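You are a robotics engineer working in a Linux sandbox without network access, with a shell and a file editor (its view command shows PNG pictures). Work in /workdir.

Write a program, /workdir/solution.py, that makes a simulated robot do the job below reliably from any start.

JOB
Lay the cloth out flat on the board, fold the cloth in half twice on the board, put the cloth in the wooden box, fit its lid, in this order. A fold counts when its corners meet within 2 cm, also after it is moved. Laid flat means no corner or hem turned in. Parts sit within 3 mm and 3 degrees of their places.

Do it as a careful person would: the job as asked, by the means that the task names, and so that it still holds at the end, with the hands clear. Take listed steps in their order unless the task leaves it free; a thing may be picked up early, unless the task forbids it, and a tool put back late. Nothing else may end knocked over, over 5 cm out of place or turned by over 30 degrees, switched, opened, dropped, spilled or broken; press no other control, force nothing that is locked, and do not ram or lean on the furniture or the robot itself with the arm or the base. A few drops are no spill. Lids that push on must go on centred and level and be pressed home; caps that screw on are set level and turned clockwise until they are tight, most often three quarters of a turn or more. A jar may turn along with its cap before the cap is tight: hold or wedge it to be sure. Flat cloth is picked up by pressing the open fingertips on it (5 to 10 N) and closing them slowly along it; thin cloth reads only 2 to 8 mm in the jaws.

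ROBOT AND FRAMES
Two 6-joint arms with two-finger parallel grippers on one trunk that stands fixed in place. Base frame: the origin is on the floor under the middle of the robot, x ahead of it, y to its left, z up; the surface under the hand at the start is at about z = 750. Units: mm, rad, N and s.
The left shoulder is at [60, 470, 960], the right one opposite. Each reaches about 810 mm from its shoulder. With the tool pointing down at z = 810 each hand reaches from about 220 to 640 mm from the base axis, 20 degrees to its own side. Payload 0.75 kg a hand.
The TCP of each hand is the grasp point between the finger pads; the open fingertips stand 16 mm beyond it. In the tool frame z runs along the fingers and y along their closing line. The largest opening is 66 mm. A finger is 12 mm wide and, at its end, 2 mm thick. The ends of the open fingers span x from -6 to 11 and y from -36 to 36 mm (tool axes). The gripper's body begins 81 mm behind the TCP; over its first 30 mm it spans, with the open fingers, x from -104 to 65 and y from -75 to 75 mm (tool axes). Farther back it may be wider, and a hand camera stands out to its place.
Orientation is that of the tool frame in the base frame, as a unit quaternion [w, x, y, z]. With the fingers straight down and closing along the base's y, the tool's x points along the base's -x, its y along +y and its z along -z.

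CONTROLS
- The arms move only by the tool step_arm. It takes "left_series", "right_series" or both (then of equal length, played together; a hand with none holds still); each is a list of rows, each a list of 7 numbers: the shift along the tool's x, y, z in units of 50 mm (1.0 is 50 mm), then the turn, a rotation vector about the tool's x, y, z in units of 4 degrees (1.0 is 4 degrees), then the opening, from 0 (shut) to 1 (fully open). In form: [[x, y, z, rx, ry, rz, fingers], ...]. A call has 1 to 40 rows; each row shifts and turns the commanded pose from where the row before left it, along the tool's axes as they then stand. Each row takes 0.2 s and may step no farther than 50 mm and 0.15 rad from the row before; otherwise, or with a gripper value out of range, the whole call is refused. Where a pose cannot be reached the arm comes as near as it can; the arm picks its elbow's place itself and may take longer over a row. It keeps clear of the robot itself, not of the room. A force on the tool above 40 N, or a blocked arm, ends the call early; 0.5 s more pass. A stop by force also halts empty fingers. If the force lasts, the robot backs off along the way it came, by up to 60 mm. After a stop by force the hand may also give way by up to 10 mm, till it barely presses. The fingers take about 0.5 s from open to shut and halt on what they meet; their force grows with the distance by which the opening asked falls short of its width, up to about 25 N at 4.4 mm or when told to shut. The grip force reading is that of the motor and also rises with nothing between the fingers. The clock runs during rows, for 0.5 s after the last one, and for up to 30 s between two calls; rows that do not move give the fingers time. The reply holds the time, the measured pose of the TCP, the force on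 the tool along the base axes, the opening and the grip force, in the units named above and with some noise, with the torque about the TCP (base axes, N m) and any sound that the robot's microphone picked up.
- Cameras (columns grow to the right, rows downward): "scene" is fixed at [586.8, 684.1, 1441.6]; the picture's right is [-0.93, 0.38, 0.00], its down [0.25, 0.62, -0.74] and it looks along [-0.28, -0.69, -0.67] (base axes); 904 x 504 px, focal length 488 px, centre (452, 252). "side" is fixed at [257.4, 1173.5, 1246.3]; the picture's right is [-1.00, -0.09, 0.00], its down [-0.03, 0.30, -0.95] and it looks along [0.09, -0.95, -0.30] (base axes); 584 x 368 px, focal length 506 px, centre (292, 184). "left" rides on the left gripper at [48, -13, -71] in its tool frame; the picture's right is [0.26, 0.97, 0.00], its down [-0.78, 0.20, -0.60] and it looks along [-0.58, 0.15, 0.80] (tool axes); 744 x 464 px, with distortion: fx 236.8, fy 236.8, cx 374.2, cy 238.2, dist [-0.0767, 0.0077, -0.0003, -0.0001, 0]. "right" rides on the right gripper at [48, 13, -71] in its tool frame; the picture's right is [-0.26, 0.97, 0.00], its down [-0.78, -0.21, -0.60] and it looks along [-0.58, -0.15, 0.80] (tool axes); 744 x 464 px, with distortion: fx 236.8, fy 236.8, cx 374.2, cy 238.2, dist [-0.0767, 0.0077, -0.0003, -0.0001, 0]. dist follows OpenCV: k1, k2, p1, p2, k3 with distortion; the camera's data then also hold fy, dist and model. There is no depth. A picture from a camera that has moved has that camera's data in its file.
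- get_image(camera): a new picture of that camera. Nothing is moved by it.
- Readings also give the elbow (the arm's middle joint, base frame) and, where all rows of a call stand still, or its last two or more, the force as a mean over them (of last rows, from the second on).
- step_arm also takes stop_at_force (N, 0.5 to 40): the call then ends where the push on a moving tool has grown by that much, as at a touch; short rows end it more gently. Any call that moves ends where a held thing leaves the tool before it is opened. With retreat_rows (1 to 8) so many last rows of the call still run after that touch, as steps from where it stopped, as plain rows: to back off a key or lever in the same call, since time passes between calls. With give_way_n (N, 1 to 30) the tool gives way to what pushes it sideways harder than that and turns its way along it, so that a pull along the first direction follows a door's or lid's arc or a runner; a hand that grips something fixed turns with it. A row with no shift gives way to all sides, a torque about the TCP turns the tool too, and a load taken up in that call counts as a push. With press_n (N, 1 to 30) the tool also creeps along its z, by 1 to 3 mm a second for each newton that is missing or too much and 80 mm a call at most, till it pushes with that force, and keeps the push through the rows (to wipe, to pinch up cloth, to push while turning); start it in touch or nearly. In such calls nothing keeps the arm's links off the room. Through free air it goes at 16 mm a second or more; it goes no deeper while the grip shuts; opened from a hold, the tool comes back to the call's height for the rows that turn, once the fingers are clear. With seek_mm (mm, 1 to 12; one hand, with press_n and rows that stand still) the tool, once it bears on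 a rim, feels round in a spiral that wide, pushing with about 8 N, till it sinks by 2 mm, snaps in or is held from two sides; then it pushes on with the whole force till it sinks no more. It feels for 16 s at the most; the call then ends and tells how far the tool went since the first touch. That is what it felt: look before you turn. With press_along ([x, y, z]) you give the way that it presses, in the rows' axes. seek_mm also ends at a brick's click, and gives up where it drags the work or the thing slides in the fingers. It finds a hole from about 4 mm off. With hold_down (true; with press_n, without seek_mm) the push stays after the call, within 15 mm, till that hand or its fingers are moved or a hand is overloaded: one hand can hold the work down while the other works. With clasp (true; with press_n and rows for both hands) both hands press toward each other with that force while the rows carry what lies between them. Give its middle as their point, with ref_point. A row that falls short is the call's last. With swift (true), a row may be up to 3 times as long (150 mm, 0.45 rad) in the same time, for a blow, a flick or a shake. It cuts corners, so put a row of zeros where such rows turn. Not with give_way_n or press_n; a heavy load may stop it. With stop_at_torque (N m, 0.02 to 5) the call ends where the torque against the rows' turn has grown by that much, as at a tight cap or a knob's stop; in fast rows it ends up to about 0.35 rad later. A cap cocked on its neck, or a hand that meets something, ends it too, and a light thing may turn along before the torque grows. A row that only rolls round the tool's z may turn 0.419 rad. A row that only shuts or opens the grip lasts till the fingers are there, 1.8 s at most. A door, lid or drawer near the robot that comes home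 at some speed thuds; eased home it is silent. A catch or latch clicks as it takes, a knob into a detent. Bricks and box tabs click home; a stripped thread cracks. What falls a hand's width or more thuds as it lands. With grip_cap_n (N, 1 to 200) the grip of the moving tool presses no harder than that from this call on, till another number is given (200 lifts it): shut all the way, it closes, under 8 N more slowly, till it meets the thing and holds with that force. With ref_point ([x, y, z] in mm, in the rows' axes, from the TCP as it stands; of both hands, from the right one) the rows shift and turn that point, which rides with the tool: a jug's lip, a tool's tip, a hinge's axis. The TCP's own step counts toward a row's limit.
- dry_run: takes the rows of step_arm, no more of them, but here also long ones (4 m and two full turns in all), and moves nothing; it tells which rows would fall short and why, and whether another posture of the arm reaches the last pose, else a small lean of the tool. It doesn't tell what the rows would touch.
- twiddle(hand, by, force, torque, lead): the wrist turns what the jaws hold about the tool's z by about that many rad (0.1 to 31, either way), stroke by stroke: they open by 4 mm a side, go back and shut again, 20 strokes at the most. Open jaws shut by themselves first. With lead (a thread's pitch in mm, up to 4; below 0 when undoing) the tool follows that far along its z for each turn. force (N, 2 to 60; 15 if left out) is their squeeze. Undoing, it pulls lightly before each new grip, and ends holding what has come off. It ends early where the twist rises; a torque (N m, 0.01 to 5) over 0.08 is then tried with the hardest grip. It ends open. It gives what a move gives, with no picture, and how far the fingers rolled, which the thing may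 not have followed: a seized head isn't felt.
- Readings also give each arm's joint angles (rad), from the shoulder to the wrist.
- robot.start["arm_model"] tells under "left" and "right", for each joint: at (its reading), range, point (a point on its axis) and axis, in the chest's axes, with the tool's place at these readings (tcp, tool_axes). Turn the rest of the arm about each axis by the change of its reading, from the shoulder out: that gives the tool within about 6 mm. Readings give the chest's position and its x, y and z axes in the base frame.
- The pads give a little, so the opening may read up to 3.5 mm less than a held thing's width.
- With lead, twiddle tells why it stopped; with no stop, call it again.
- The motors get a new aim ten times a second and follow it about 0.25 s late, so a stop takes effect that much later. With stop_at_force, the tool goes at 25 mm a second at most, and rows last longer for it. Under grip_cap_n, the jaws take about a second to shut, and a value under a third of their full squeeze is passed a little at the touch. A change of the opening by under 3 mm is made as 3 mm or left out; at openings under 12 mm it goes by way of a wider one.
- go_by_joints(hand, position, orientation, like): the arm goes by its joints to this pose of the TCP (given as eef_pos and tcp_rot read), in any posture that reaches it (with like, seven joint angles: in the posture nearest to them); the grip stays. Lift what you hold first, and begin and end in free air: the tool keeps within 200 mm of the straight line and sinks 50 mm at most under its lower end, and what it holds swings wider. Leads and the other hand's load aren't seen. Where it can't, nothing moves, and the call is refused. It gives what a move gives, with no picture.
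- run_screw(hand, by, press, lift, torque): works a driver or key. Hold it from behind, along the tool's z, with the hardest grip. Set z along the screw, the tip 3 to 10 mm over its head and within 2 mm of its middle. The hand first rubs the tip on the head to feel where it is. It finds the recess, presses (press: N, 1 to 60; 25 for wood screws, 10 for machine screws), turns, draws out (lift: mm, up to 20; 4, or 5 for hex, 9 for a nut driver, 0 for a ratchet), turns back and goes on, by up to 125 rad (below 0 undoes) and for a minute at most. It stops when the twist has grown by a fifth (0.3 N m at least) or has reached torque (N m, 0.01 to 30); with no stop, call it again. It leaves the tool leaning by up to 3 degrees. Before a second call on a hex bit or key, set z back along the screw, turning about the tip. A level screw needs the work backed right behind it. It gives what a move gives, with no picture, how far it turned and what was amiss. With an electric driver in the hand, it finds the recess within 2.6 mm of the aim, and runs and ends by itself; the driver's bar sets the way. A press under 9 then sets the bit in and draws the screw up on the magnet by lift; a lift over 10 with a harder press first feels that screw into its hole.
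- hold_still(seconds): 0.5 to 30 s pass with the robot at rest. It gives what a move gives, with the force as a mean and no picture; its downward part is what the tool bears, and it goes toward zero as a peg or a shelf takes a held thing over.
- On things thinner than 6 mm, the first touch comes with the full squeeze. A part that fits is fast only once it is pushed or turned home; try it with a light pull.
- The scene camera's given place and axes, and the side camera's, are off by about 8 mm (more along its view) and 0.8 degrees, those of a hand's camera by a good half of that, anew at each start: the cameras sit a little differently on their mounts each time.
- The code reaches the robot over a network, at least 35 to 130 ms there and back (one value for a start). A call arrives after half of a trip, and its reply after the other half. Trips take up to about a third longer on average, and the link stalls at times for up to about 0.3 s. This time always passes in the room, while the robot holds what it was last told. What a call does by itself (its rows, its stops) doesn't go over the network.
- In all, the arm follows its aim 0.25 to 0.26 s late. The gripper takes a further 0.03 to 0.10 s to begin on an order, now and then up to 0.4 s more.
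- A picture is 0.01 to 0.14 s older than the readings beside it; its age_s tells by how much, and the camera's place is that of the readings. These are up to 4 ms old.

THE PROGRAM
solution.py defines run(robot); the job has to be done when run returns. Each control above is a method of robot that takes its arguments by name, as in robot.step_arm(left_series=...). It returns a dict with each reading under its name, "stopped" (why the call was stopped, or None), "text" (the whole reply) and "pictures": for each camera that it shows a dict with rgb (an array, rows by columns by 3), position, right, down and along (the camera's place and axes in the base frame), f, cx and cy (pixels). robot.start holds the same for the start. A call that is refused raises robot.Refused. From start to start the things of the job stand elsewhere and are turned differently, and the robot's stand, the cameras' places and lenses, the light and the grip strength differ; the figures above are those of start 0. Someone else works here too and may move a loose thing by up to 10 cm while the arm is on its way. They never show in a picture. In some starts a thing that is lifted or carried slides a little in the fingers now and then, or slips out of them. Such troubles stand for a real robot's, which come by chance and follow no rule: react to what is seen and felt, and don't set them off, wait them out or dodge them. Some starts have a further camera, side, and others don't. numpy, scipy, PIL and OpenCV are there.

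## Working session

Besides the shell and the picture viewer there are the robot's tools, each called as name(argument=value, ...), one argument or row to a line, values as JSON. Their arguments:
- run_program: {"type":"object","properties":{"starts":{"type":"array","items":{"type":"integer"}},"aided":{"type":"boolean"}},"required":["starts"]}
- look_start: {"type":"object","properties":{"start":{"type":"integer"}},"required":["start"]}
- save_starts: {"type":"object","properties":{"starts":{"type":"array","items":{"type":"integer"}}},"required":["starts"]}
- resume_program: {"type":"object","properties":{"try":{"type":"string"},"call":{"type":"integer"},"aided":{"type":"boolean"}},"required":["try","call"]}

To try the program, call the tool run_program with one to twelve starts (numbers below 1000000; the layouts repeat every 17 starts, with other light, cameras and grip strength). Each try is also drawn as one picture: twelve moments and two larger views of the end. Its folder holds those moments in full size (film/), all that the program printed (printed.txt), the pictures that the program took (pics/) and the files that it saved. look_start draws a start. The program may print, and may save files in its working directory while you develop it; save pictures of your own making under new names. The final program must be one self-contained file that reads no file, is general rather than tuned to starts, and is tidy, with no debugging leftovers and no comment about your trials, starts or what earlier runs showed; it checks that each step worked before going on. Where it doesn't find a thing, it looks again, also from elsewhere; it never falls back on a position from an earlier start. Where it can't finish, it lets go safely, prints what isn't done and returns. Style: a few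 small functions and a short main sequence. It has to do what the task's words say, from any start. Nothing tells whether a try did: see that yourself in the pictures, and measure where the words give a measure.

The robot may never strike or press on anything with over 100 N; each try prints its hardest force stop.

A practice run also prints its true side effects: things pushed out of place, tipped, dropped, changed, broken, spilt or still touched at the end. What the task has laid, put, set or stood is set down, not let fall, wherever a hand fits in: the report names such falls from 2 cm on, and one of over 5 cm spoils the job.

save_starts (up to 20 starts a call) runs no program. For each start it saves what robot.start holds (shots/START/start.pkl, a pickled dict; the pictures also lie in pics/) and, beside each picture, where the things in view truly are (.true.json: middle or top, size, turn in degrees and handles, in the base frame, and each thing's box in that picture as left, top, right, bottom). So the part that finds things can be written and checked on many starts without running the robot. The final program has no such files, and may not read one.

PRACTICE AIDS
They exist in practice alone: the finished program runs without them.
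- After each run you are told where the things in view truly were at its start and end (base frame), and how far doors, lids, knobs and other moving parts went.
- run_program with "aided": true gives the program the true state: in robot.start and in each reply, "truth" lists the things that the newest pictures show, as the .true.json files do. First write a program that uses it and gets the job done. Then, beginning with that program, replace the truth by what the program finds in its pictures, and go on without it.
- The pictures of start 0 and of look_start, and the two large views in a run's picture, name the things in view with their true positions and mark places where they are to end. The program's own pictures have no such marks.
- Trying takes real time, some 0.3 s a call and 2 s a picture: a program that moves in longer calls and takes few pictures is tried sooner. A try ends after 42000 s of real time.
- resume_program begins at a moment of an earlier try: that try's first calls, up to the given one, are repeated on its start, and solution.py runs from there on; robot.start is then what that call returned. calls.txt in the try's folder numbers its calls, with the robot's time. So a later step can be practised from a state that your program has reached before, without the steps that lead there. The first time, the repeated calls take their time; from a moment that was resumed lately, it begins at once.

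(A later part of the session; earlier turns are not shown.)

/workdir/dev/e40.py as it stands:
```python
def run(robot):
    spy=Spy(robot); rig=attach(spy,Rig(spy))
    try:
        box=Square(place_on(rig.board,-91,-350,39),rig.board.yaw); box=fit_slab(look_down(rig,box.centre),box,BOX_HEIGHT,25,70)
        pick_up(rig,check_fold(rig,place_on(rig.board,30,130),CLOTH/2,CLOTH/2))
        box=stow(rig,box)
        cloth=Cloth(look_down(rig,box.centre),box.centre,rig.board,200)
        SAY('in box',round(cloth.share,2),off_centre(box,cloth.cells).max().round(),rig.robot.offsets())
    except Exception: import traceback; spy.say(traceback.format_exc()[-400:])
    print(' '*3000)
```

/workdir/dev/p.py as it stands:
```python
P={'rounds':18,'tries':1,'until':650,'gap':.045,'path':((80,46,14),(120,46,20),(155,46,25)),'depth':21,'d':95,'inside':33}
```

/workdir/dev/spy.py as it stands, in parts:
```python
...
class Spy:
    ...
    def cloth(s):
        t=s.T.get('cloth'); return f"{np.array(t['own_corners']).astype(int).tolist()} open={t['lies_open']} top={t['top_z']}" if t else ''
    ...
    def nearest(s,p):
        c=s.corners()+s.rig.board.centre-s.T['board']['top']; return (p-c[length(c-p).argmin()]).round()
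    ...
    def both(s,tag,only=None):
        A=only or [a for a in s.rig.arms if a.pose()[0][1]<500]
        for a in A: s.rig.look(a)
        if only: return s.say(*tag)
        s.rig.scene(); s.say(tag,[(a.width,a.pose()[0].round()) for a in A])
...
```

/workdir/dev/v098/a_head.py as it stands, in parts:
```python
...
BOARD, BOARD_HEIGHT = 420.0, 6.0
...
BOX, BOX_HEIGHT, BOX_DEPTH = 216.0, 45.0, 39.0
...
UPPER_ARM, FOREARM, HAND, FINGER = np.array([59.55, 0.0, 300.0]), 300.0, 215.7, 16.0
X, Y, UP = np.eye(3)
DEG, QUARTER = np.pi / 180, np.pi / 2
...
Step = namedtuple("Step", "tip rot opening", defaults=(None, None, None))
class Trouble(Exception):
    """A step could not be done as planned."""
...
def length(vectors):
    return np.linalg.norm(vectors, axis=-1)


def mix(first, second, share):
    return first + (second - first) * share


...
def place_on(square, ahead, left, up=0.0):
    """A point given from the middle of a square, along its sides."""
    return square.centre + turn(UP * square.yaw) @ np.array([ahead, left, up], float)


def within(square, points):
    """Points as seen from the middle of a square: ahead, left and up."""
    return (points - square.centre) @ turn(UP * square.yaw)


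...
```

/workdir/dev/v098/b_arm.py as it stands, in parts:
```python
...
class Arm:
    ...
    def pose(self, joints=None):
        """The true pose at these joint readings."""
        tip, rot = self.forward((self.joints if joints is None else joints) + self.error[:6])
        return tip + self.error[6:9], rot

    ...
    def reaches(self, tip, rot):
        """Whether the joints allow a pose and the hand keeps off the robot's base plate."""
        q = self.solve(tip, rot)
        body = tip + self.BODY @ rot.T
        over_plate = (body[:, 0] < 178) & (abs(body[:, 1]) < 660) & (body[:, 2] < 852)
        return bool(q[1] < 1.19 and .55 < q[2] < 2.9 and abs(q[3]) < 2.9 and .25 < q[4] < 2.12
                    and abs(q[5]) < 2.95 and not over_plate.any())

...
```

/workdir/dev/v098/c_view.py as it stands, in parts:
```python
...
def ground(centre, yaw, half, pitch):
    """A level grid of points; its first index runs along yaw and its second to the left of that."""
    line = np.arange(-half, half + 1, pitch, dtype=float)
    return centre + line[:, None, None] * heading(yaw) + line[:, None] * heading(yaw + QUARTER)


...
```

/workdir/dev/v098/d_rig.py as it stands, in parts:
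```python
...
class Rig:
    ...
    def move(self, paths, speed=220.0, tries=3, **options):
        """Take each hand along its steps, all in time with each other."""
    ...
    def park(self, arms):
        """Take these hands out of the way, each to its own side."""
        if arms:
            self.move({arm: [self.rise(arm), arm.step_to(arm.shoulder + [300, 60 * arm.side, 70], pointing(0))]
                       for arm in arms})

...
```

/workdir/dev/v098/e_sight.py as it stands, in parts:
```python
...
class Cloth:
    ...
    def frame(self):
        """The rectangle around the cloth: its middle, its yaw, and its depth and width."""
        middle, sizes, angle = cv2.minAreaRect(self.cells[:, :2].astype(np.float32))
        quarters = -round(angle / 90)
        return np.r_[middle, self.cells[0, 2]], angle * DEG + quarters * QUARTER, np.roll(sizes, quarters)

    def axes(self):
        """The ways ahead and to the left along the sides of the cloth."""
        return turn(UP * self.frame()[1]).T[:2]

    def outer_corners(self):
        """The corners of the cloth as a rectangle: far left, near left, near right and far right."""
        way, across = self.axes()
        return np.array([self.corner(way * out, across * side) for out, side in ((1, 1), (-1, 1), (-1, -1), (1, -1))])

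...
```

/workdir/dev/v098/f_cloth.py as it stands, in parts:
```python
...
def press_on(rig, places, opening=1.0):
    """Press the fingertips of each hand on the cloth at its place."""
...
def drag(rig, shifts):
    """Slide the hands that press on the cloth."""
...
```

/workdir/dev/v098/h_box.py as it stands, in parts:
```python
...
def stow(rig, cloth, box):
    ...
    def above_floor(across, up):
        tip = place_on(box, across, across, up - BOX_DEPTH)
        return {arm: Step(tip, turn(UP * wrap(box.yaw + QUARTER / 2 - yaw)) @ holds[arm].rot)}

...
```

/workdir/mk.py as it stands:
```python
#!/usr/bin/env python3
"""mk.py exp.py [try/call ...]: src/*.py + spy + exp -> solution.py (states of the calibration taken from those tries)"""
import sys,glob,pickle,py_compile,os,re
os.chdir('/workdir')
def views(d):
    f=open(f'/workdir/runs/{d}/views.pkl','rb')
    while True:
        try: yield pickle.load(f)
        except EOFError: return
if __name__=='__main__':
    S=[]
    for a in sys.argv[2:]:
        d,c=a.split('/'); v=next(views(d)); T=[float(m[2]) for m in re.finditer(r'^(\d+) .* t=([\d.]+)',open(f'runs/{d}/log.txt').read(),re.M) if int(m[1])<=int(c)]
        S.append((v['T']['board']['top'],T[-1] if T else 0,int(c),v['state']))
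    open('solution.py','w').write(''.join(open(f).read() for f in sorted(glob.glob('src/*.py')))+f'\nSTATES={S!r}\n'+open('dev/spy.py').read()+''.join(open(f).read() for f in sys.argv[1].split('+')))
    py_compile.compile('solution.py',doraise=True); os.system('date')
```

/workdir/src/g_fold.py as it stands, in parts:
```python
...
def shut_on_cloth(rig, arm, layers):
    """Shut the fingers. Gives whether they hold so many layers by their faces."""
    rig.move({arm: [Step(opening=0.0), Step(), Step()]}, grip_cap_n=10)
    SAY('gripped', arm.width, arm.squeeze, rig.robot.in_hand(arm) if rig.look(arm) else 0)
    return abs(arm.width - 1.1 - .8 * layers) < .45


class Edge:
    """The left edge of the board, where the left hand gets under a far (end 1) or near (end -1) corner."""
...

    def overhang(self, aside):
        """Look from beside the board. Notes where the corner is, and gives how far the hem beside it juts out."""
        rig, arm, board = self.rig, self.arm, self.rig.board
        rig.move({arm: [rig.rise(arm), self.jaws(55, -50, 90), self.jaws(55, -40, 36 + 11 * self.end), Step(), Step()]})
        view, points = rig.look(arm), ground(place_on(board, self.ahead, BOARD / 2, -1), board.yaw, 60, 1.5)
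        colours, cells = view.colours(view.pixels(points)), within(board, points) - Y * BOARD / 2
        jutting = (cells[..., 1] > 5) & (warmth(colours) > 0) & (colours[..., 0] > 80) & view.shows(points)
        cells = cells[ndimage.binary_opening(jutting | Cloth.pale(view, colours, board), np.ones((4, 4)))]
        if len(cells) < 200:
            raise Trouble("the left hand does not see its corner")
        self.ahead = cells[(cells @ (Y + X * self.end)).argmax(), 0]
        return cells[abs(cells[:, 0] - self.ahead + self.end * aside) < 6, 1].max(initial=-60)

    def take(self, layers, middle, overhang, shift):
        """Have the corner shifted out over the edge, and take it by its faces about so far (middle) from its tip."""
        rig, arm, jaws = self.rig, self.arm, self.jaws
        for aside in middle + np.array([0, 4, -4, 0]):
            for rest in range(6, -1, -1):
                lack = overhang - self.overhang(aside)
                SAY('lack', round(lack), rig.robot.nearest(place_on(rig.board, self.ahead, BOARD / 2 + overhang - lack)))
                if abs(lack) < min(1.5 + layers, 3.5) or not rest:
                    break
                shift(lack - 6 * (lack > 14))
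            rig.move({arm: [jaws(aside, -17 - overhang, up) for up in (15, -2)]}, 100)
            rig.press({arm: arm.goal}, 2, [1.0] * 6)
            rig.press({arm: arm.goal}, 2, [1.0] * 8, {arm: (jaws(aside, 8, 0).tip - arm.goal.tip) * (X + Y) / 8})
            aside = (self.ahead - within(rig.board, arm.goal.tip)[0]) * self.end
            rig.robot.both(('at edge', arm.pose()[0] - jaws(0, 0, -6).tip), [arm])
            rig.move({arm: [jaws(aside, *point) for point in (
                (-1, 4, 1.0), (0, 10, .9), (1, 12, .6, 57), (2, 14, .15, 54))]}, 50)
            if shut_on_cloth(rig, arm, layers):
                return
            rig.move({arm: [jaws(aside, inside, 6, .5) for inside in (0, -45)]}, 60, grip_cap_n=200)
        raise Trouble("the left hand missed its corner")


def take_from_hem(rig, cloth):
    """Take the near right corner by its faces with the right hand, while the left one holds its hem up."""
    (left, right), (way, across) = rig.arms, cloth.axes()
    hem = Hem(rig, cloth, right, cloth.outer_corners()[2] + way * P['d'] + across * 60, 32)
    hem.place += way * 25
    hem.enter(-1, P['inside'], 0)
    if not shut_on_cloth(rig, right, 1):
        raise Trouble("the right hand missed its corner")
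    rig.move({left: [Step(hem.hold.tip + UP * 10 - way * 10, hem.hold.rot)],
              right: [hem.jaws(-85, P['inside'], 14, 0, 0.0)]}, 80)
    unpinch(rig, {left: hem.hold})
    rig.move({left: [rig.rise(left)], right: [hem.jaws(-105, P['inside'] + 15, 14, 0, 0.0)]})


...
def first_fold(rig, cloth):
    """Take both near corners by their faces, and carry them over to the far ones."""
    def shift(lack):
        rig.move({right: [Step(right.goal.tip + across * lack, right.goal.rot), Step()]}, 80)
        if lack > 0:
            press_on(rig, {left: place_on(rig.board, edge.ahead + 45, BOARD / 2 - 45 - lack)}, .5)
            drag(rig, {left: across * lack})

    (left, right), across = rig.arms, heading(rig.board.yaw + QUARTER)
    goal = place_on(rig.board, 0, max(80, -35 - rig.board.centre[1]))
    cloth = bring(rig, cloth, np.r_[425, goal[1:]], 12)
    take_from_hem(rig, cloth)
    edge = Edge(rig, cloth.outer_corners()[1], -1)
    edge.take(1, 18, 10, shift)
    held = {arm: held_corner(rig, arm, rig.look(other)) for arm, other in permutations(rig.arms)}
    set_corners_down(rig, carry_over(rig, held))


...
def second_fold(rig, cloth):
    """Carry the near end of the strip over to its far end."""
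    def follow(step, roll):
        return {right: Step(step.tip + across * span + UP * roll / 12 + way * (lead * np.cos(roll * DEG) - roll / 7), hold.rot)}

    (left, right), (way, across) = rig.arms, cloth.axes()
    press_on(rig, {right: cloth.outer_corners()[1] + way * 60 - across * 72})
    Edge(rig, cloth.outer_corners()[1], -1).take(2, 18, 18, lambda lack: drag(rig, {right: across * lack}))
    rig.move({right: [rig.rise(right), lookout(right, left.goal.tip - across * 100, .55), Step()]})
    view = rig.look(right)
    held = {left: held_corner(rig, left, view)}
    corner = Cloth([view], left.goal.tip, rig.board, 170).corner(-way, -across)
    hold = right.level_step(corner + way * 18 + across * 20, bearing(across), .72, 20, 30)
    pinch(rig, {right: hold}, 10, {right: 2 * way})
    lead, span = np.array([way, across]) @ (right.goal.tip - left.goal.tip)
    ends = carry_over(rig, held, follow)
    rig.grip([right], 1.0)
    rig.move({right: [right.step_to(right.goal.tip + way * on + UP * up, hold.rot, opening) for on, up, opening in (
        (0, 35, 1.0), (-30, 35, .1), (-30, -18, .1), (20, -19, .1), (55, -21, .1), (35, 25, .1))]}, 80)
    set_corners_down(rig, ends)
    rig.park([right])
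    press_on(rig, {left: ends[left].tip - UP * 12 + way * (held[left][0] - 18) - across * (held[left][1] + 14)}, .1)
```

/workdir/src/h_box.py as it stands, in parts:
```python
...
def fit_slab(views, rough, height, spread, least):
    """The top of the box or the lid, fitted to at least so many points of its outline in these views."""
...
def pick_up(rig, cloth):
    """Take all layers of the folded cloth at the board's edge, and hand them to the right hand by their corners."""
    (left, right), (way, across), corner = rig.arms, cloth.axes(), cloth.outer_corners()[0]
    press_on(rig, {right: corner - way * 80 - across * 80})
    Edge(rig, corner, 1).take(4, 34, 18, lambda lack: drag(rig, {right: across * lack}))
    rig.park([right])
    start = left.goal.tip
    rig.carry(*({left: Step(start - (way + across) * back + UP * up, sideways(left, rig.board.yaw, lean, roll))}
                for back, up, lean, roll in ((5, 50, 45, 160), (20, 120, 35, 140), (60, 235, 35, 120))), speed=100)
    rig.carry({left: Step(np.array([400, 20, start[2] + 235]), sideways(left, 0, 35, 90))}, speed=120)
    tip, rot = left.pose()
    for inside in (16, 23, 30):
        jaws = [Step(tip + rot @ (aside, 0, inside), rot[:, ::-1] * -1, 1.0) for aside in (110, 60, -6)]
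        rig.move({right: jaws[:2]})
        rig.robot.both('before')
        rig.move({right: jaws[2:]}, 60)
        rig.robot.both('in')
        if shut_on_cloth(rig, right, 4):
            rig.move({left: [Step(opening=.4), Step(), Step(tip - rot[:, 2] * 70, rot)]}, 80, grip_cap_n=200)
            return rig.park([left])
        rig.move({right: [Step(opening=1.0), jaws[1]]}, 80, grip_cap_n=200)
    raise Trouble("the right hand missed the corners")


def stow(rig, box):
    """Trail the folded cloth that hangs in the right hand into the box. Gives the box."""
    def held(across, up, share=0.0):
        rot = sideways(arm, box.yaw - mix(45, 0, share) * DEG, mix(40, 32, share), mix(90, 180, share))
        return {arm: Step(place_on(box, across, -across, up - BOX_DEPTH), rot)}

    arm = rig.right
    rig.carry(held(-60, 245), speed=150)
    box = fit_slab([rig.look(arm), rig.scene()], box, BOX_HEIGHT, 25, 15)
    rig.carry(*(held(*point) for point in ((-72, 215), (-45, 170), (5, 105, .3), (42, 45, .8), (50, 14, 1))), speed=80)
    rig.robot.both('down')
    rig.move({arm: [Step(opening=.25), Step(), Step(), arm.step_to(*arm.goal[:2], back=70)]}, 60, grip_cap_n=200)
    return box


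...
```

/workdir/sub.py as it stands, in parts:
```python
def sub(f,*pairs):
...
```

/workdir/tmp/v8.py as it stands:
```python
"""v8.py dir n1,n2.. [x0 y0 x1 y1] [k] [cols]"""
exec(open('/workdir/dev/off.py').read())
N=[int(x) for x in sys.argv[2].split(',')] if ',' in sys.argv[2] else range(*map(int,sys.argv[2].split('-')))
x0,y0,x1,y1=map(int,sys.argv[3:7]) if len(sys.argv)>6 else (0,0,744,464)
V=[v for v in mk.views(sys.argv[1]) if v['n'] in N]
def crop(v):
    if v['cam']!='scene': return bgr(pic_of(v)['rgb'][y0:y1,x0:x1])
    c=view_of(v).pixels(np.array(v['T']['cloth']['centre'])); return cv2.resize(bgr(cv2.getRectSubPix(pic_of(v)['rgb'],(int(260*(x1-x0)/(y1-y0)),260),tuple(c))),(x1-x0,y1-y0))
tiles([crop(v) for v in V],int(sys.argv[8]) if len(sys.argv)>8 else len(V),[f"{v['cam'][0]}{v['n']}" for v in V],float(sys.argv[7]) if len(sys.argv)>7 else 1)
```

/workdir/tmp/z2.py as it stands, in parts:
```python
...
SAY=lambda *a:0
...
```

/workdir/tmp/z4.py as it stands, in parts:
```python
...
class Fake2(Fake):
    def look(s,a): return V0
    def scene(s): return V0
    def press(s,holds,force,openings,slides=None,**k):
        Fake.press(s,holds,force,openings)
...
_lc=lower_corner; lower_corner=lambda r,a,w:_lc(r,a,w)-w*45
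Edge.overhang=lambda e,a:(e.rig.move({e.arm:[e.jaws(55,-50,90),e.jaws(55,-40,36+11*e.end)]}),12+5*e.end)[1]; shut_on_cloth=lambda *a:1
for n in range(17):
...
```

```bash
cd /workdir && awk '/^def take_at_edge|^def slice|^def take_over/{p=1} p{print; n++} n>26{exit}' runs/094_start2/solution.py; grep -n "^def " runs/094_start2/solution.py | tail -22 | cut -c1-60 | tr '\n' ' '; ./pt 094 | sed 's/ open=.*//' | cut -c1-170 | head
```

```text
def take_at_edge(rig, corner):
    """Take the near left corner, which juts out over the board's edge, by its faces. Gives its place from the tips."""
    def jaws(along, inside, up, opening, lean=60):
        return over_finger(edge + way * along - across * inside + UP * up, sideways(arm, rig.board.yaw, lean), opening)

    arm, (way, across, _) = rig.left, turn(UP * rig.board.yaw).T
    edge = corner - across * overhang(rig, corner)
    rig.move({arm: [rig.rise(arm), jaws(50, -50, 70, 1.0), jaws(50, -40, 25, 1.0), Step(), Step()]})
    corner = near_corner(rig, arm, -2)
    rig.move({arm: [jaws(100, -40, up, 1.0) for up in (15, -2)]}, 100)
    rig.press({arm: arm.goal}, 2, [1.0] * 6)
    rig.press({arm: arm.goal}, 2, [1.0] * 3, {arm: -across * 5})
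    rig.press({arm: arm.goal}, 2, [1.0] * 10, {arm: -across * 2.6 - way * 7})
    rig.robot.both(('at edge', arm.pose()[0] - jaws(0, 0, -6, 1.0).tip, overhang(rig, corner).round()), [arm])
    rig.move({arm: [jaws(34, 0, 4, 1.0), jaws(33, 1, 10, .9), jaws(32, 2, 12, .6, 57), jaws(32, 3, 14, .15, 54)]}, 50)
    shut_on_cloth(rig, arm)
    return (arm.pose()[0] - corner) @ np.transpose([way, across])


def overhang(rig, place):
    return (place - rig.board.centre) @ heading(rig.board.yaw + QUARTER) - BOARD / 2


def shut_on_cloth(rig, arm):
    rig.move({arm: [Step(opening=0.0), Step(), Step()]}, grip_cap_n=10)
    rig.robot.both(('gripped', arm.width, rig.robot.in_hand(arm) if rig.look(arm) else 0), [arm])
    if not arm.holding:
1095:def lower_corner(rig, arm, way): 1102:def carry_over(rig, held, follow=lambda step, roll: {}) 1121:def set_corners_down(rig, ends): 1131:def first_fold(rig, cloth): 1152:def turn_strip(rig, cloth): 1164:def second_fold(rig, cloth): 1187:def spot_wood(view, board): 1203:def fit_slab(views, rough, height, spread, least): 1216:def look_down(rig, centre): 1225:def find_box_and_lid(rig): 1240:def stow(rig, cloth, box): 1259:def take_lid(rig, lid): 1270:def grip_knob(rig): 1276:def put_lid_on(rig, box, lid): 1305:def check_fold(rig, place, depth, width): 1316:def fold_twice(rig, cloth): 1327:def pack_cloth(rig): 1339:def close_box(rig): 1346:def main(rig): 1431:def attach(spy,rig): 1439:def trial(rig,x,over,deep,run=78): 1452:def run(robot): #190 DO slide [11. 39. -3] -2 [[565,-165,740],[564,148,740],[274,163,741],[253,-148,742]]
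#201 flat? 0.97 [306. 311. 312. 306] [5. 4. 2. 2] [[576,-143,740],[585,166,740],[284,186,741],[273,-127,742]]
#214 at edge 7 [8.9 1.7 0.9] [[575,-142,740],[585,166,740],[290,194,738],[267,-118,742]]
#221 gripped 1.9 [[25,24,-6]] [[575,-142,740],[584,169,740],[293,184,743],[267,-118,743]]
#237 at edge -1 [11. 3.3 0.9] [[581,-119,740],[582,190,734],[278,204,737],[271,-109,742]]
#244 gripped 0.0 [] [[581,-119,740],[584,190,734],[279,204,735],[271,-109,742]]
#260 at edge 22 [10.9 3.5 1.5] [[581,-119,740],[583,190,736],[281,205,734],[272,-107,742]]
#267 gripped 1.9 [] [[585,-104,741],[531,204,734],[263,198,734],[272,-108,744]]
l185 l189 r190 l200 r201 l203 r204 l214 l217 l220 l221 l224 r225 l237 l240 l243 l244 l247 r248 l260 l263 l266 l267 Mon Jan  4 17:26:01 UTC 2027
```

```bash
cd /workdir && sed -n 1439,1462p runs/094_start2/solution.py | cut -c1-220; python tmp/v8.py 094_start2 214,217,220,260,263,266 172 0 572 300 .9 3
```

```text
def trial(rig,x,over,deep,run=78):
    arm,(way,across,_)=rig.left,turn(UP*rig.board.yaw).T
    def jaws(along,inside,up,opening,lean=60): return over_finger(edge+way*along-across*inside+UP*up,sideways(arm,rig.board.yaw,lean),opening)
    edge=place_on(rig.board,x,BOARD/2)
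    cloth=find_cloth(rig,work_place(rig)); o=cloth.at(cloth.mask,edge+np.arange(-60,60)[:,None]*across).sum()-60
    push(rig,{rig.right:(edge-way*30-across*60,across*(over-o))}); rig.move({rig.right:[rig.rise(rig.right)]})
    rig.move({arm:[jaws(0,-50,70,1.0)]}); rig.move({arm:[jaws(0,-28,up,1.0) for up in (20,-2)]},100)
    rig.press({arm:arm.goal},2,[1.0]*6); rig.press({arm:arm.goal},2,[1.0]*8,{arm:-across*4.5})
    d=arm.goal.tip-jaws(0,0,-6,1.0).tip; rig.robot.both(('at edge',round(o),d),[arm]); edge=edge+d
    rig.move({arm:[jaws(0,0,4,1.0),jaws(-run/2,deep/2,6,.8),jaws(-run,deep,9,.5),Step()]},50); rig.look(arm)
    rig.move({arm:[jaws(-run,deep+2,12,.15,54)]},50)
    with suppress(Trouble): shut_on_cloth(rig,arm)
    rig.move({arm:[jaws(-run,deep,8,.4),jaws(-run,-40,8,.4),jaws(-run,-50,70,1.)]},80,grip_cap_n=200)
def run(robot):
    spy=Spy(robot); rig=attach(spy,Rig(spy))
    try:
        cloth=find_cloth(rig,work_place(rig)); bring(rig,cloth,place_on(rig.board,0,55),12)
        for x,over,deep in ((-40,10,14),(70,14,14),(15,12,20)): trial(rig,x,over,deep)
    except Exception: import traceback; spy.say(traceback.format_exc()[-400:])
    print(' '*3000)
```

View /workdir/tmp/a.png

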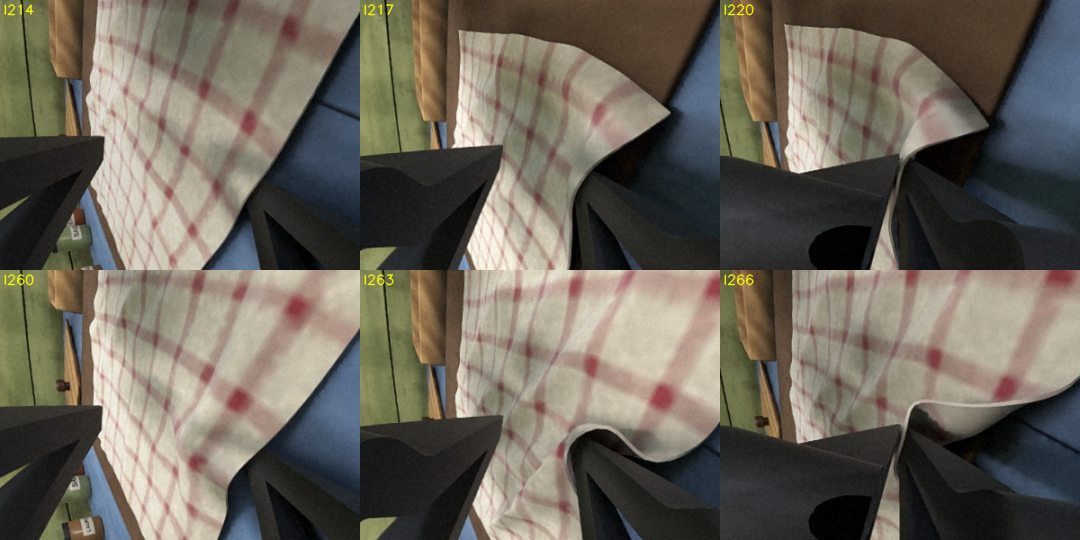

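```bash
cd /workdir && python - <<'E'
from sub import sub
sub('src/g_fold.py',('    def take(self','def take_from_hem'),'''    def take(self, layers, entries, shift):
        """Get under the hem and take the corner by its faces. Each try enters so far aside, at such an overhang."""
        rig, arm, jaws = self.rig, self.arm, self.jaws
        for aside, overhang in entries:
            for rest in range(4, -1, -1):
                lack = overhang - self.overhang(aside)
                SAY('lack', round(lack), rig.robot.nearest(place_on(rig.board, self.ahead, BOARD / 2 + overhang - lack)))
                if abs(lack) < 3 or not rest:
                    break
                shift(lack - 5 * (lack > 14))
            rig.move({arm: [jaws(aside, -17 - overhang, up) for up in (15, -2)]}, 100)
            rig.press({arm: arm.goal}, 2, [1.0] * 6)
            rig.press({arm: arm.goal}, 2, [1.0] * 8, {arm: (jaws(aside, 8, 0).tip - arm.goal.tip) * (X + Y) / 8})
            aside = (self.ahead - within(rig.board, arm.goal.tip)[0]) * self.end
            rig.robot.both(('at edge', arm.pose()[0] - jaws(0, 0, -6).tip), [arm])
            rig.move({arm: [jaws(aside, -1, 4), jaws(aside, 0, 10, .8), jaws(aside, 1, 11, .3, 57),
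                            jaws(19, aside / 5 - 2, 13, .2, 54)]}, 50)
            if shut_on_cloth(rig, arm, layers):
                return
            rig.move({arm: [jaws(19, inside, 8, .4) for inside in (0, -45)]}, 60, grip_cap_n=200)
        raise Trouble("the left hand missed its corner")


''','edge.take(1, 18, 10, shift)','edge.take(1, ((20, 9), (50, 9), (35, 6)), shift)','.take(2, 18, 18, lambda','.take(2, ENTRIES, lambda')
sub('src/a_head.py','X, Y, UP =','ENTRIES = (62, 13), (50, 19), (75, 8), (62, 16)\nX, Y, UP =')
sub('src/b_arm.py','bool(q[1] < 1.19','bool(-.65 < q[1] < 1.19')
sub('src/h_box.py',"""    (left, right), (way, across), corner = rig.arms, cloth.axes(), cloth.outer_corners()[0]
    press_on(rig, {right: corner - way * 80 - across * 80})
    Edge(rig, corner, 1).take(4, 34, 18,""","""    (left, right), (way, across) = rig.arms, cloth.axes()
    corner = place_on(rig.board, 435 - place_on(rig.board, 0, BOARD / 2)[0], BOARD / 2 + 5)
    press_on(rig, {left: cloth.frame()[0]})
    drag(rig, {left: corner - cloth.outer_corners()[0]})
    rig.park([left])
    press_on(rig, {right: corner - way * 95 - across * 55})
    Edge(rig, corner, 1).take(4, ENTRIES,""",'for inside in (16, 23, 30):','for inside in (20, 26, 32):',
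"box.yaw - mix(45, 0, share) * DEG, mix(40, 32, share), mix(90, 180, share))","box.yaw + mix(45, 90, share) * DEG, mix(38, 30, share), mix(90, 0, share))",
"place_on(box, across, -across,","place_on(box, across, across,",
"""    box = fit_slab([rig.look(arm), rig.scene()], box, BOX_HEIGHT, 25, 15)
""","""    seen = fit_slab([rig.look(arm), rig.scene()], box, BOX_HEIGHT, 25, 15)
    box = seen if length(seen.centre - box.centre) > 18 else box
""","(42, 45, .8), (50, 14, 1)","(36, 45, .8), (44, 14, 1)")
E
python tmp/z4.py 2>&1 | grep -vE "^(DO|lack|lower|bit|flat|lid)" | sed -E 's/UNREACHED press [a-z]+ \[[^]]*\]//g' | grep -E "UNREACHED|three|Error|line|reach" | cut -c1-200 | sort | uniq -c | head -20; ./mk.py dev/p.py+dev/e40.py 098_start9/361 097_start2/373 098_start6/334
```

```text
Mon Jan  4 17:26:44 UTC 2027
```

```bash
cd /workdir && sed -i 's/mix(90, 0, share))/mix(90, 180, share))/' src/h_box.py && cat > kz <<'E'
#!/bin/bash
cd /workdir; python tmp/z4.py 2>&1 | grep -vE "^(DO|lack|lower|bit|flat|lid)[^U]*$" | sed -E 's/UNREACHED press [a-z]+ \[[^]]*\]//g' | grep -E "UNREACHED|Error|line|reach" | cut -c1-200 | sort | uniq -c | head -20
E
chmod +x kz; ./kz; ./mk.py dev/p.py+dev/e40.py 098_start9/361 097_start2/373 098_start6/334
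```

```text
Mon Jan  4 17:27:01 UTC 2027
```

resume_program(
  try="097_start2",
  call=373,
  aided=true,
)

```text
start 2: the program ran to its end; ended at 829 s after 87 calls; force stops 0; side effects: paste cloth is still touched; picture: runs/104_start2/film.png
truly, at the start (base frame, mm): cloth middle [427.0, 351.0, 755.0], its own corners [[405.0, 417.0, 734.0], [342.0, 364.0, 741.0], [535.0, 308.0, 734.0], [442.0, 409.0, 734.0]], 22% lying open; board top [421.0, -32.0, 739.0], turned -91.0 degrees; cloth box top [324.0, -381.0, 739.0], turned -91.0 degrees; wooden lid middle [600.0, -383.0, 755.0], turned -117.0 degrees; wooden box middle [324.0, -381.0, 755.0], turned -91.0 degrees
truly, at the end (base frame, mm): cloth middle [400.0, 13.0, 925.0], its own corners [[422.0, -11.0, 1013.0], [381.0, 40.0, 986.0], [376.0, 14.0, 1015.0], [396.0, -15.0, 1028.0]], 8% lying open; board top [421.0, -32.0, 739.0], turned -91.0 degrees; wooden lid middle [600.0, -383.0, 755.0], turned -117.0 degrees; wooden box middle [324.0, -381.0, 755.0], turned -91.0 degrees
```

```bash
cd /workdir && ./pt | sed 's/ open=.*//' | cut -c1-200
```

```text
#381 fit [ 0.1 -0. 0.3 -0. ] 242 [ 327.3 -380.5 774.5] -1.1 [[537,179,740],[550,168,754],[540,177,742],[542,173,741]]
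#385 check 157.5 157.5 [ 1. 4. -8. 3] 0.25 OFF [4,4,7,16,18,22] [[537,179,740],[550,168,754],[540,177,742],[542,173,741]]
#395 lack 73 [-11. -53. -17] [[419,182,740],[430,171,756],[424,180,743],[425,176,741]]
#401 lack 6 [-12. -6. -2] [[426,198,736],[437,188,757],[431,196,742],[431,192,741]]
#407 lack 73 [-23. -71. -18] [[426,200,736],[437,189,757],[430,198,742],[431,194,741]]
#413 lack 1 [-12. -10. 3] [[426,200,736],[436,190,757],[430,199,742],[431,195,741]]
#417 at edge [-58.5 4. 0.8] [[418,200,734],[436,190,756],[428,199,743],[428,196,741]]
going on from the pose as read: it found no way there; nothing moved
going on from the pose as read: it found no way there; nothing moved
#421 gripped 4.6 11.4 [[41,-18,-7],[65,11,-12],[60,0,-16],[56,-4,-14]] [[433,184,744],[457,169,771],[452,180,764],[448,181,759]]
going on from the pose as read: it found no way there; nothing moved
#428 before [4.9,[401,20,980],66.1,[401,-42,991]] [[423,-12,1013],[380,41,989],[372,6,1020],[397,-16,1028]]
#432 in [4.9,[401,20,980],66.1,[401,13,952]] [[423,-12,1013],[380,41,990],[372,7,1020],[397,-16,1028]]
#434 gripped 3.8 11.5 [[33,21,-52],[22,-12,4],[43,-14,-44],[41,-5,-64]] [[423,-10,1014],[388,31,974],[387,3,1019],[397,-15,1028]]
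#439 before [4.9,[401,20,981],66.1,[398,-44,984]] [[422,-12,1013],[380,39,985],[375,11,1018],[396,-15,1028]]
#443 in [4.9,[401,20,981],66.1,[399,10,947]] [[422,-12,1013],[380,39,985],[376,11,1018],[396,-15,1028]]
#445 gripped 9.1 11.3 [[41,23,-52],[42,-5,0],[50,-19,-31],[46,-7,-63]] [[423,-8,1015],[393,36,986],[380,14,1012],[392,-14,1026]]
#450 before [4.9,[401,20,981],65.7,[399,-47,978]] [[422,-11,1012],[381,40,986],[376,13,1016],[396,-16,1028]]
#454 in [4.9,[401,20,981],65.7,[400,6,942]] [[422,-11,1012],[381,40,986],[376,13,1016],[396,-16,1028]]
#456 gripped 9.9 11.0 [[48,23,-51],[47,-17,0],[56,-22,-33],[52,-8,-62]] [[423,-8,1015],[381,34,986],[377,12,1012],[392,-14,1026]]
#457 Traceback most recent call last:
 File "solution.py",line 1515,in run
 pick_uprig,check_foldrig,place_onrig.board,30,130,CLOTH/2,CLOTH/2
 ~~~~~~~^^^^^^^^^^^^^^^^^^^^^^^^^^^^^^^^^^^^^^^^^^^^^^^^^^^^^^^^^^^^^^^^
 File "solution.py",line 1313,in pick_up
 raise Trouble"the right hand missed the corners"
<run_path>.Trouble: the right hand missed the corners
 [[422,-11,1013],[381,40,986],[376,14,1015],[396,-15,1028]]
l374 r377 r379 r381 l384 r385 l395 l401 l407 l413 l417 l421 l426 r427 s428 l430 r431 s432 r434 l437 r438 s439 l441 r442 s443 r445 l448 r449 s450 l452 r453 s454 r456 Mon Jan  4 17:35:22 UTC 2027
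```

```bash
cd /workdir && ./lg runs/104_start2 416 421 2>/dev/null | cut -c1-260 || true; python tmp/v8.py 104_start2 395,401,413,417,421,427 122 0 622 380 .85 3
```

```text
(no output)
```

View /workdir/tmp/a.png

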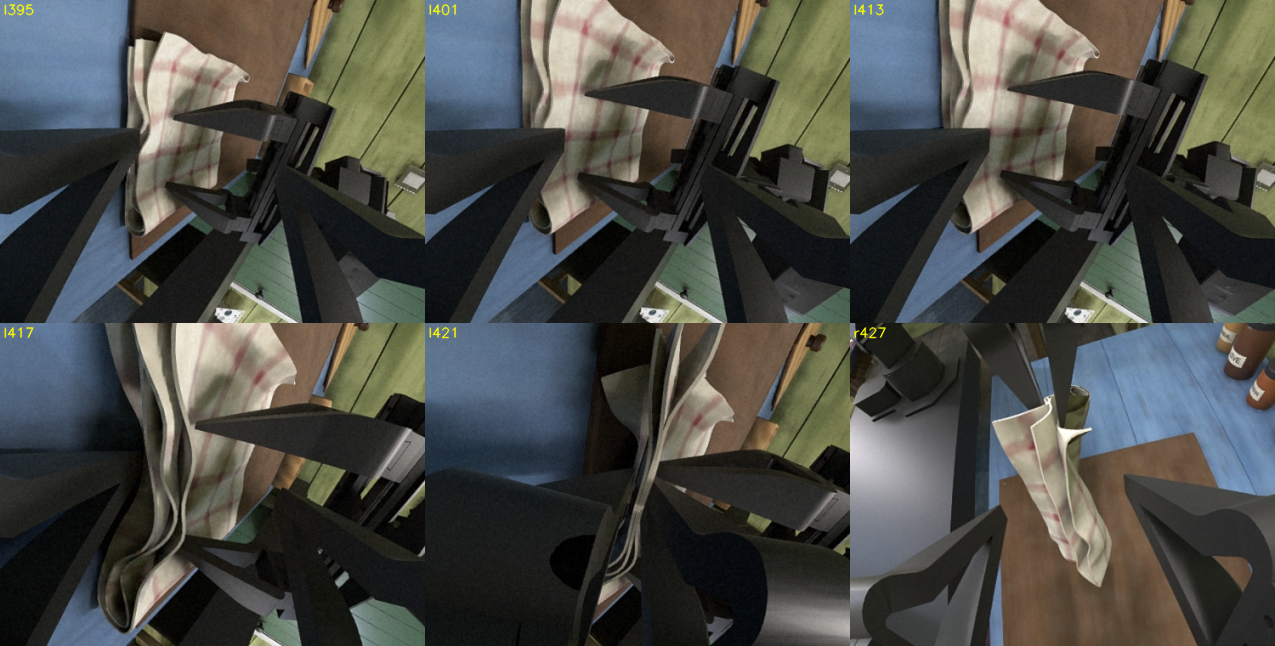

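```bash
cd /workdir && python - <<'E'
from sub import sub
sub('src/g_fold.py','self.jaws(55, -50, 90), self.jaws(55, -40, 36 + 11 * self.end), Step(), Step()]})','self.jaws(90, -50, 90), self.jaws(90, -40, 45), Step(), Step()]})',
'ground(place_on(board, self.ahead, BOARD / 2, -1), board.yaw, 60, 1.5)','ground(place_on(board, self.ahead - self.end * 25, BOARD / 2), board.yaw, 70, 1.5)')
sub('src/h_box.py','press_on(rig, {right: corner - way * 95 - across * 55})','press_on(rig, {right: corner - way * 118 - across * 24}, .1)','435 - place_on','450 - place_on')
E
sed -i 's/e.jaws(55,-50,90),e.jaws(55,-40,36+11\*e.end)/e.jaws(90,-50,90),e.jaws(90,-40,45)/' tmp/z4.py; ./kz; ./mk.py dev/p.py+dev/e40.py 098_start9/361 097_start2/373 098_start6/334
```

```text
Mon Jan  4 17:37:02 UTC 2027
```

resume_program(
  try="097_start2",
  call=373,
  aided=true,
)

```text
start 2: the program ran to its end; ended at 768 s after 43 calls; force stops 0; side effects: paste cloth is still touched; picture: runs/105_start2/film.png
truly, at the start (base frame, mm): cloth middle [427.0, 351.0, 755.0], its own corners [[405.0, 417.0, 734.0], [342.0, 364.0, 741.0], [535.0, 308.0, 734.0], [442.0, 409.0, 734.0]], 22% lying open; board top [421.0, -32.0, 739.0], turned -91.0 degrees; cloth box top [324.0, -381.0, 739.0], turned -91.0 degrees; wooden lid middle [600.0, -383.0, 755.0], turned -117.0 degrees; wooden box middle [324.0, -381.0, 755.0], turned -91.0 degrees
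truly, at the end (base frame, mm): cloth middle [362.0, 122.0, 744.0], its own corners [[437.0, 192.0, 737.0], [449.0, 181.0, 755.0], [443.0, 190.0, 743.0], [442.0, 186.0, 741.0]], 25% lying open; board top [421.0, -32.0, 739.0], turned -91.0 degrees; cloth box top [324.0, -381.0, 739.0], turned -91.0 degrees; wooden lid middle [600.0, -383.0, 755.0], turned -117.0 degrees
```

```bash
cd /workdir && ./pt | sed 's/ open=.*//' | cut -c1-200
```

```text
#381 fit [ 0.1 -0.1 -0. -0. ] 260 [ 326.7 -381. 773.8] -1.1 [[537,179,740],[550,168,754],[540,177,742],[542,173,741]]
#385 check 157.5 157.5 [ 2. 4. -9. 3] 0.25 OFF [4,4,7,16,18,22] [[537,179,740],[550,168,754],[540,177,742],[542,173,741]]
#395 lack 17 [-20. -8. -1] [[435,182,740],[446,171,754],[438,180,742],[440,176,741]]
#398 lack 73 [-69. -62. -2] [[441,187,740],[452,176,754],[444,185,742],[446,181,741]]
#404 lack 36 [-96. -32. -1] [[441,188,740],[452,177,754],[445,186,743],[446,181,742]]
#410 lack 73 [-129. -68. -1] [[441,188,740],[452,177,754],[445,186,743],[446,181,742]]
#416 ht: across * lack}
 ~~~~~~~~~~~~~~~~~~~~~~~~~^^^^^^^^^^^^^^^^^^^^^^^^^^^^^^^^^^^^^^^^^^^^^^^^^^^^^^^^^^^^
 File "solution.py",line 1089,in take
 lack = overhang - self.overhangaside
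 ~~~~~~~~~~~~~^^^^^^^
 File "solution.py",line 1080,in overhang
 raise Trouble"the left hand does not see its corner"
<run_path>.Trouble: the left hand does not see its corner
 [[437,192,737],[449,181,755],[443,190,743],[442,186,741]]
l374 r377 r379 r381 l384 r385 l395 l398 l404 l410 l416 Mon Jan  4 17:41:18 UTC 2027
```

```bash
cd /workdir && python - <<'E'
from sub import sub
sub('src/g_fold.py','self.jaws(90, -50, 90), self.jaws(90, -40, 45), Step(), Step()]})','self.jaws(50, -50, 90), self.jaws(50, -40, 36 + 11 * self.end), Step(), Step()]})',
'ground(place_on(board, self.ahead - self.end * 25, BOARD / 2), board.yaw, 70, 1.5)','ground(place_on(board, self.ahead, BOARD / 2), board.yaw, 55, 1.5)',
'def overhang(self, aside):','def overhang(self):','self.end * aside) < 6, 1]','self.end * 20) < 6, 1]',
('    def take(self','            for rest in'),'''    def take(self, layers, overhangs, shift):
        """Have the hem shifted out to each of these overhangs in turn, till the hand has all layers by their faces."""
        rig, arm, jaws = self.rig, self.arm, self.jaws
        for overhang in overhangs:
            aside, depth = 21 + 3 * self.end, 3 if layers == 1 else P['deep']
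''','self.overhang(aside)','self.overhang()',
("            rig.move({arm: [jaws(aside, -1, 4)","            if shut_on_cloth(rig, arm, layers)"),"""            rig.move({arm: [jaws(aside, *point) for point in (
                (-1, 4), (0, 10), (depth - 1, 12, .6, 57), (depth, 14, .15, 54))]}, 50)
""",'jaws(19, inside, 8, .4)','jaws(aside, inside, 8, .5)','((20, 9), (50, 9), (35, 6))','(8, 6, 12)','ENTRIES','(9, 14, 20, 7)')
sub('src/a_head.py','ENTRIES = (62, 13), (50, 19), (75, 8), (62, 16)\n','')
sub('src/h_box.py','corner - way * 118 - across * 24}, .1)','corner - way * 70 - across * 85})','450 - place_on','435 - place_on','ENTRIES','(9, 14, 20, 7)','BOARD / 2 + 5)','BOARD / 2)')
sub('dev/p.py',"'inside':33","'inside':33,'deep':13")
E
sed -i 's/Edge.overhang=lambda e,a:/Edge.overhang=lambda e:/' tmp/z4.py; ./kz; ./mk.py dev/p.py+dev/e40.py 098_start9/361 097_start2/373 098_start6/334
```

```text
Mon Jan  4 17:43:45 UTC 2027
```

resume_program(
  try="097_start2",
  call=373,
  aided=true,
)

```text
start 2: the program ran to its end; ended at 822 s after 62 calls; force stops 0; side effects: none; picture: runs/106_start2/film.png
truly, at the start (base frame, mm): cloth middle [427.0, 351.0, 755.0], its own corners [[405.0, 417.0, 734.0], [342.0, 364.0, 741.0], [535.0, 308.0, 734.0], [442.0, 409.0, 734.0]], 22% lying open; board top [421.0, -32.0, 739.0], turned -91.0 degrees; cloth box top [324.0, -381.0, 739.0], turned -91.0 degrees; wooden lid middle [600.0, -383.0, 755.0], turned -117.0 degrees; wooden box middle [324.0, -381.0, 755.0], turned -91.0 degrees
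truly, at the end (base frame, mm): cloth middle [346.0, -385.0, 748.0], its own corners [[401.0, -305.0, 740.0], [409.0, -311.0, 753.0], [406.0, -307.0, 744.0], [407.0, -306.0, 740.0]], 24% lying open; board top [421.0, -32.0, 739.0], turned -91.0 degrees; cloth box top [324.0, -381.0, 739.0], turned -91.0 degrees; wooden lid middle [600.0, -383.0, 755.0], turned -117.0 degrees; wooden box middle [324.0, -381.0, 755.0], turned -91.0 degrees
```

```bash
cd /workdir && ./pt | sed 's/ open=.*//' | cut -c1-200
```

```text
#381 fit [ 0.1 -0.1 0.1 0. ] 261 [ 326.9 -381.1 774.1] -1.1 [[537,179,740],[550,168,754],[540,177,742],[542,173,741]]
#385 check 157.5 157.5 [ 2. 4. -9. 2] 0.25 OFF [4,4,7,16,18,22] [[537,179,740],[550,168,754],[540,177,742],[542,173,741]]
#395 lack 6 [-1. 1. -1] [[416,181,740],[429,171,754],[420,179,742],[422,175,741]]
#398 lack 0 [-3. 2. -1] [[420,186,740],[432,176,754],[423,184,742],[425,179,741]]
#402 at edge [-19.4 1.6 0.9] [[419,185,740],[432,176,754],[424,184,742],[425,179,741]]
#406 gripped 4.2 12.4 [[15,0,-9],[29,4,-8],[25,2,-13],[20,1,-9]] [[414,171,762],[428,168,765],[424,173,766],[419,170,763]]
#414 before [4.2,[401,22,986],66.1,[ 400,-38,1001]] [[402,16,1007],[399,5,1012],[401,12,1011],[402,14,1006]]
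#418 in [4.2,[401,22,986],66.1,[399,14,964]] [[402,16,1007],[399,5,1012],[401,12,1011],[402,14,1006]]
#420 gripped 4.6 10.9 [[30,2,-20],[27,0,-31],[31,0,-26],[27,1,-22]] [[402,16,1007],[399,5,1011],[400,12,1011],[401,13,1006]]
#425 fit [-0.1 -0.1 -0.6 -0.1] 141 [ 325.3 -384.4 773. ] -1.6 [[260,-426,1014],[260,-442,1023],[257,-435,1022],[258,-432,1016]]
#428 down [4.6,[ 373,-337,751]] [[391,-308,770],[388,-311,787],[390,-306,780],[390,-309,776]]
#435 in box 0.24 103.0 OFF [4,6,6,10,14,16] [[401,-305,740],[409,-311,753],[406,-307,744],[407,-306,740]]
l374 r377 r379 r381 l384 r385 l395 l398 l402 l406 l412 r413 s414 l416 r417 s418 r420 r424 s425 r427 s428 r431 r433 r435 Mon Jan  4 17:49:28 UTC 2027
```

```bash
cd /workdir; python tmp/v8.py 106_start2 413,420,427,428,431,433 0 0 744 464 .7 3
```

```text
(no output)
```

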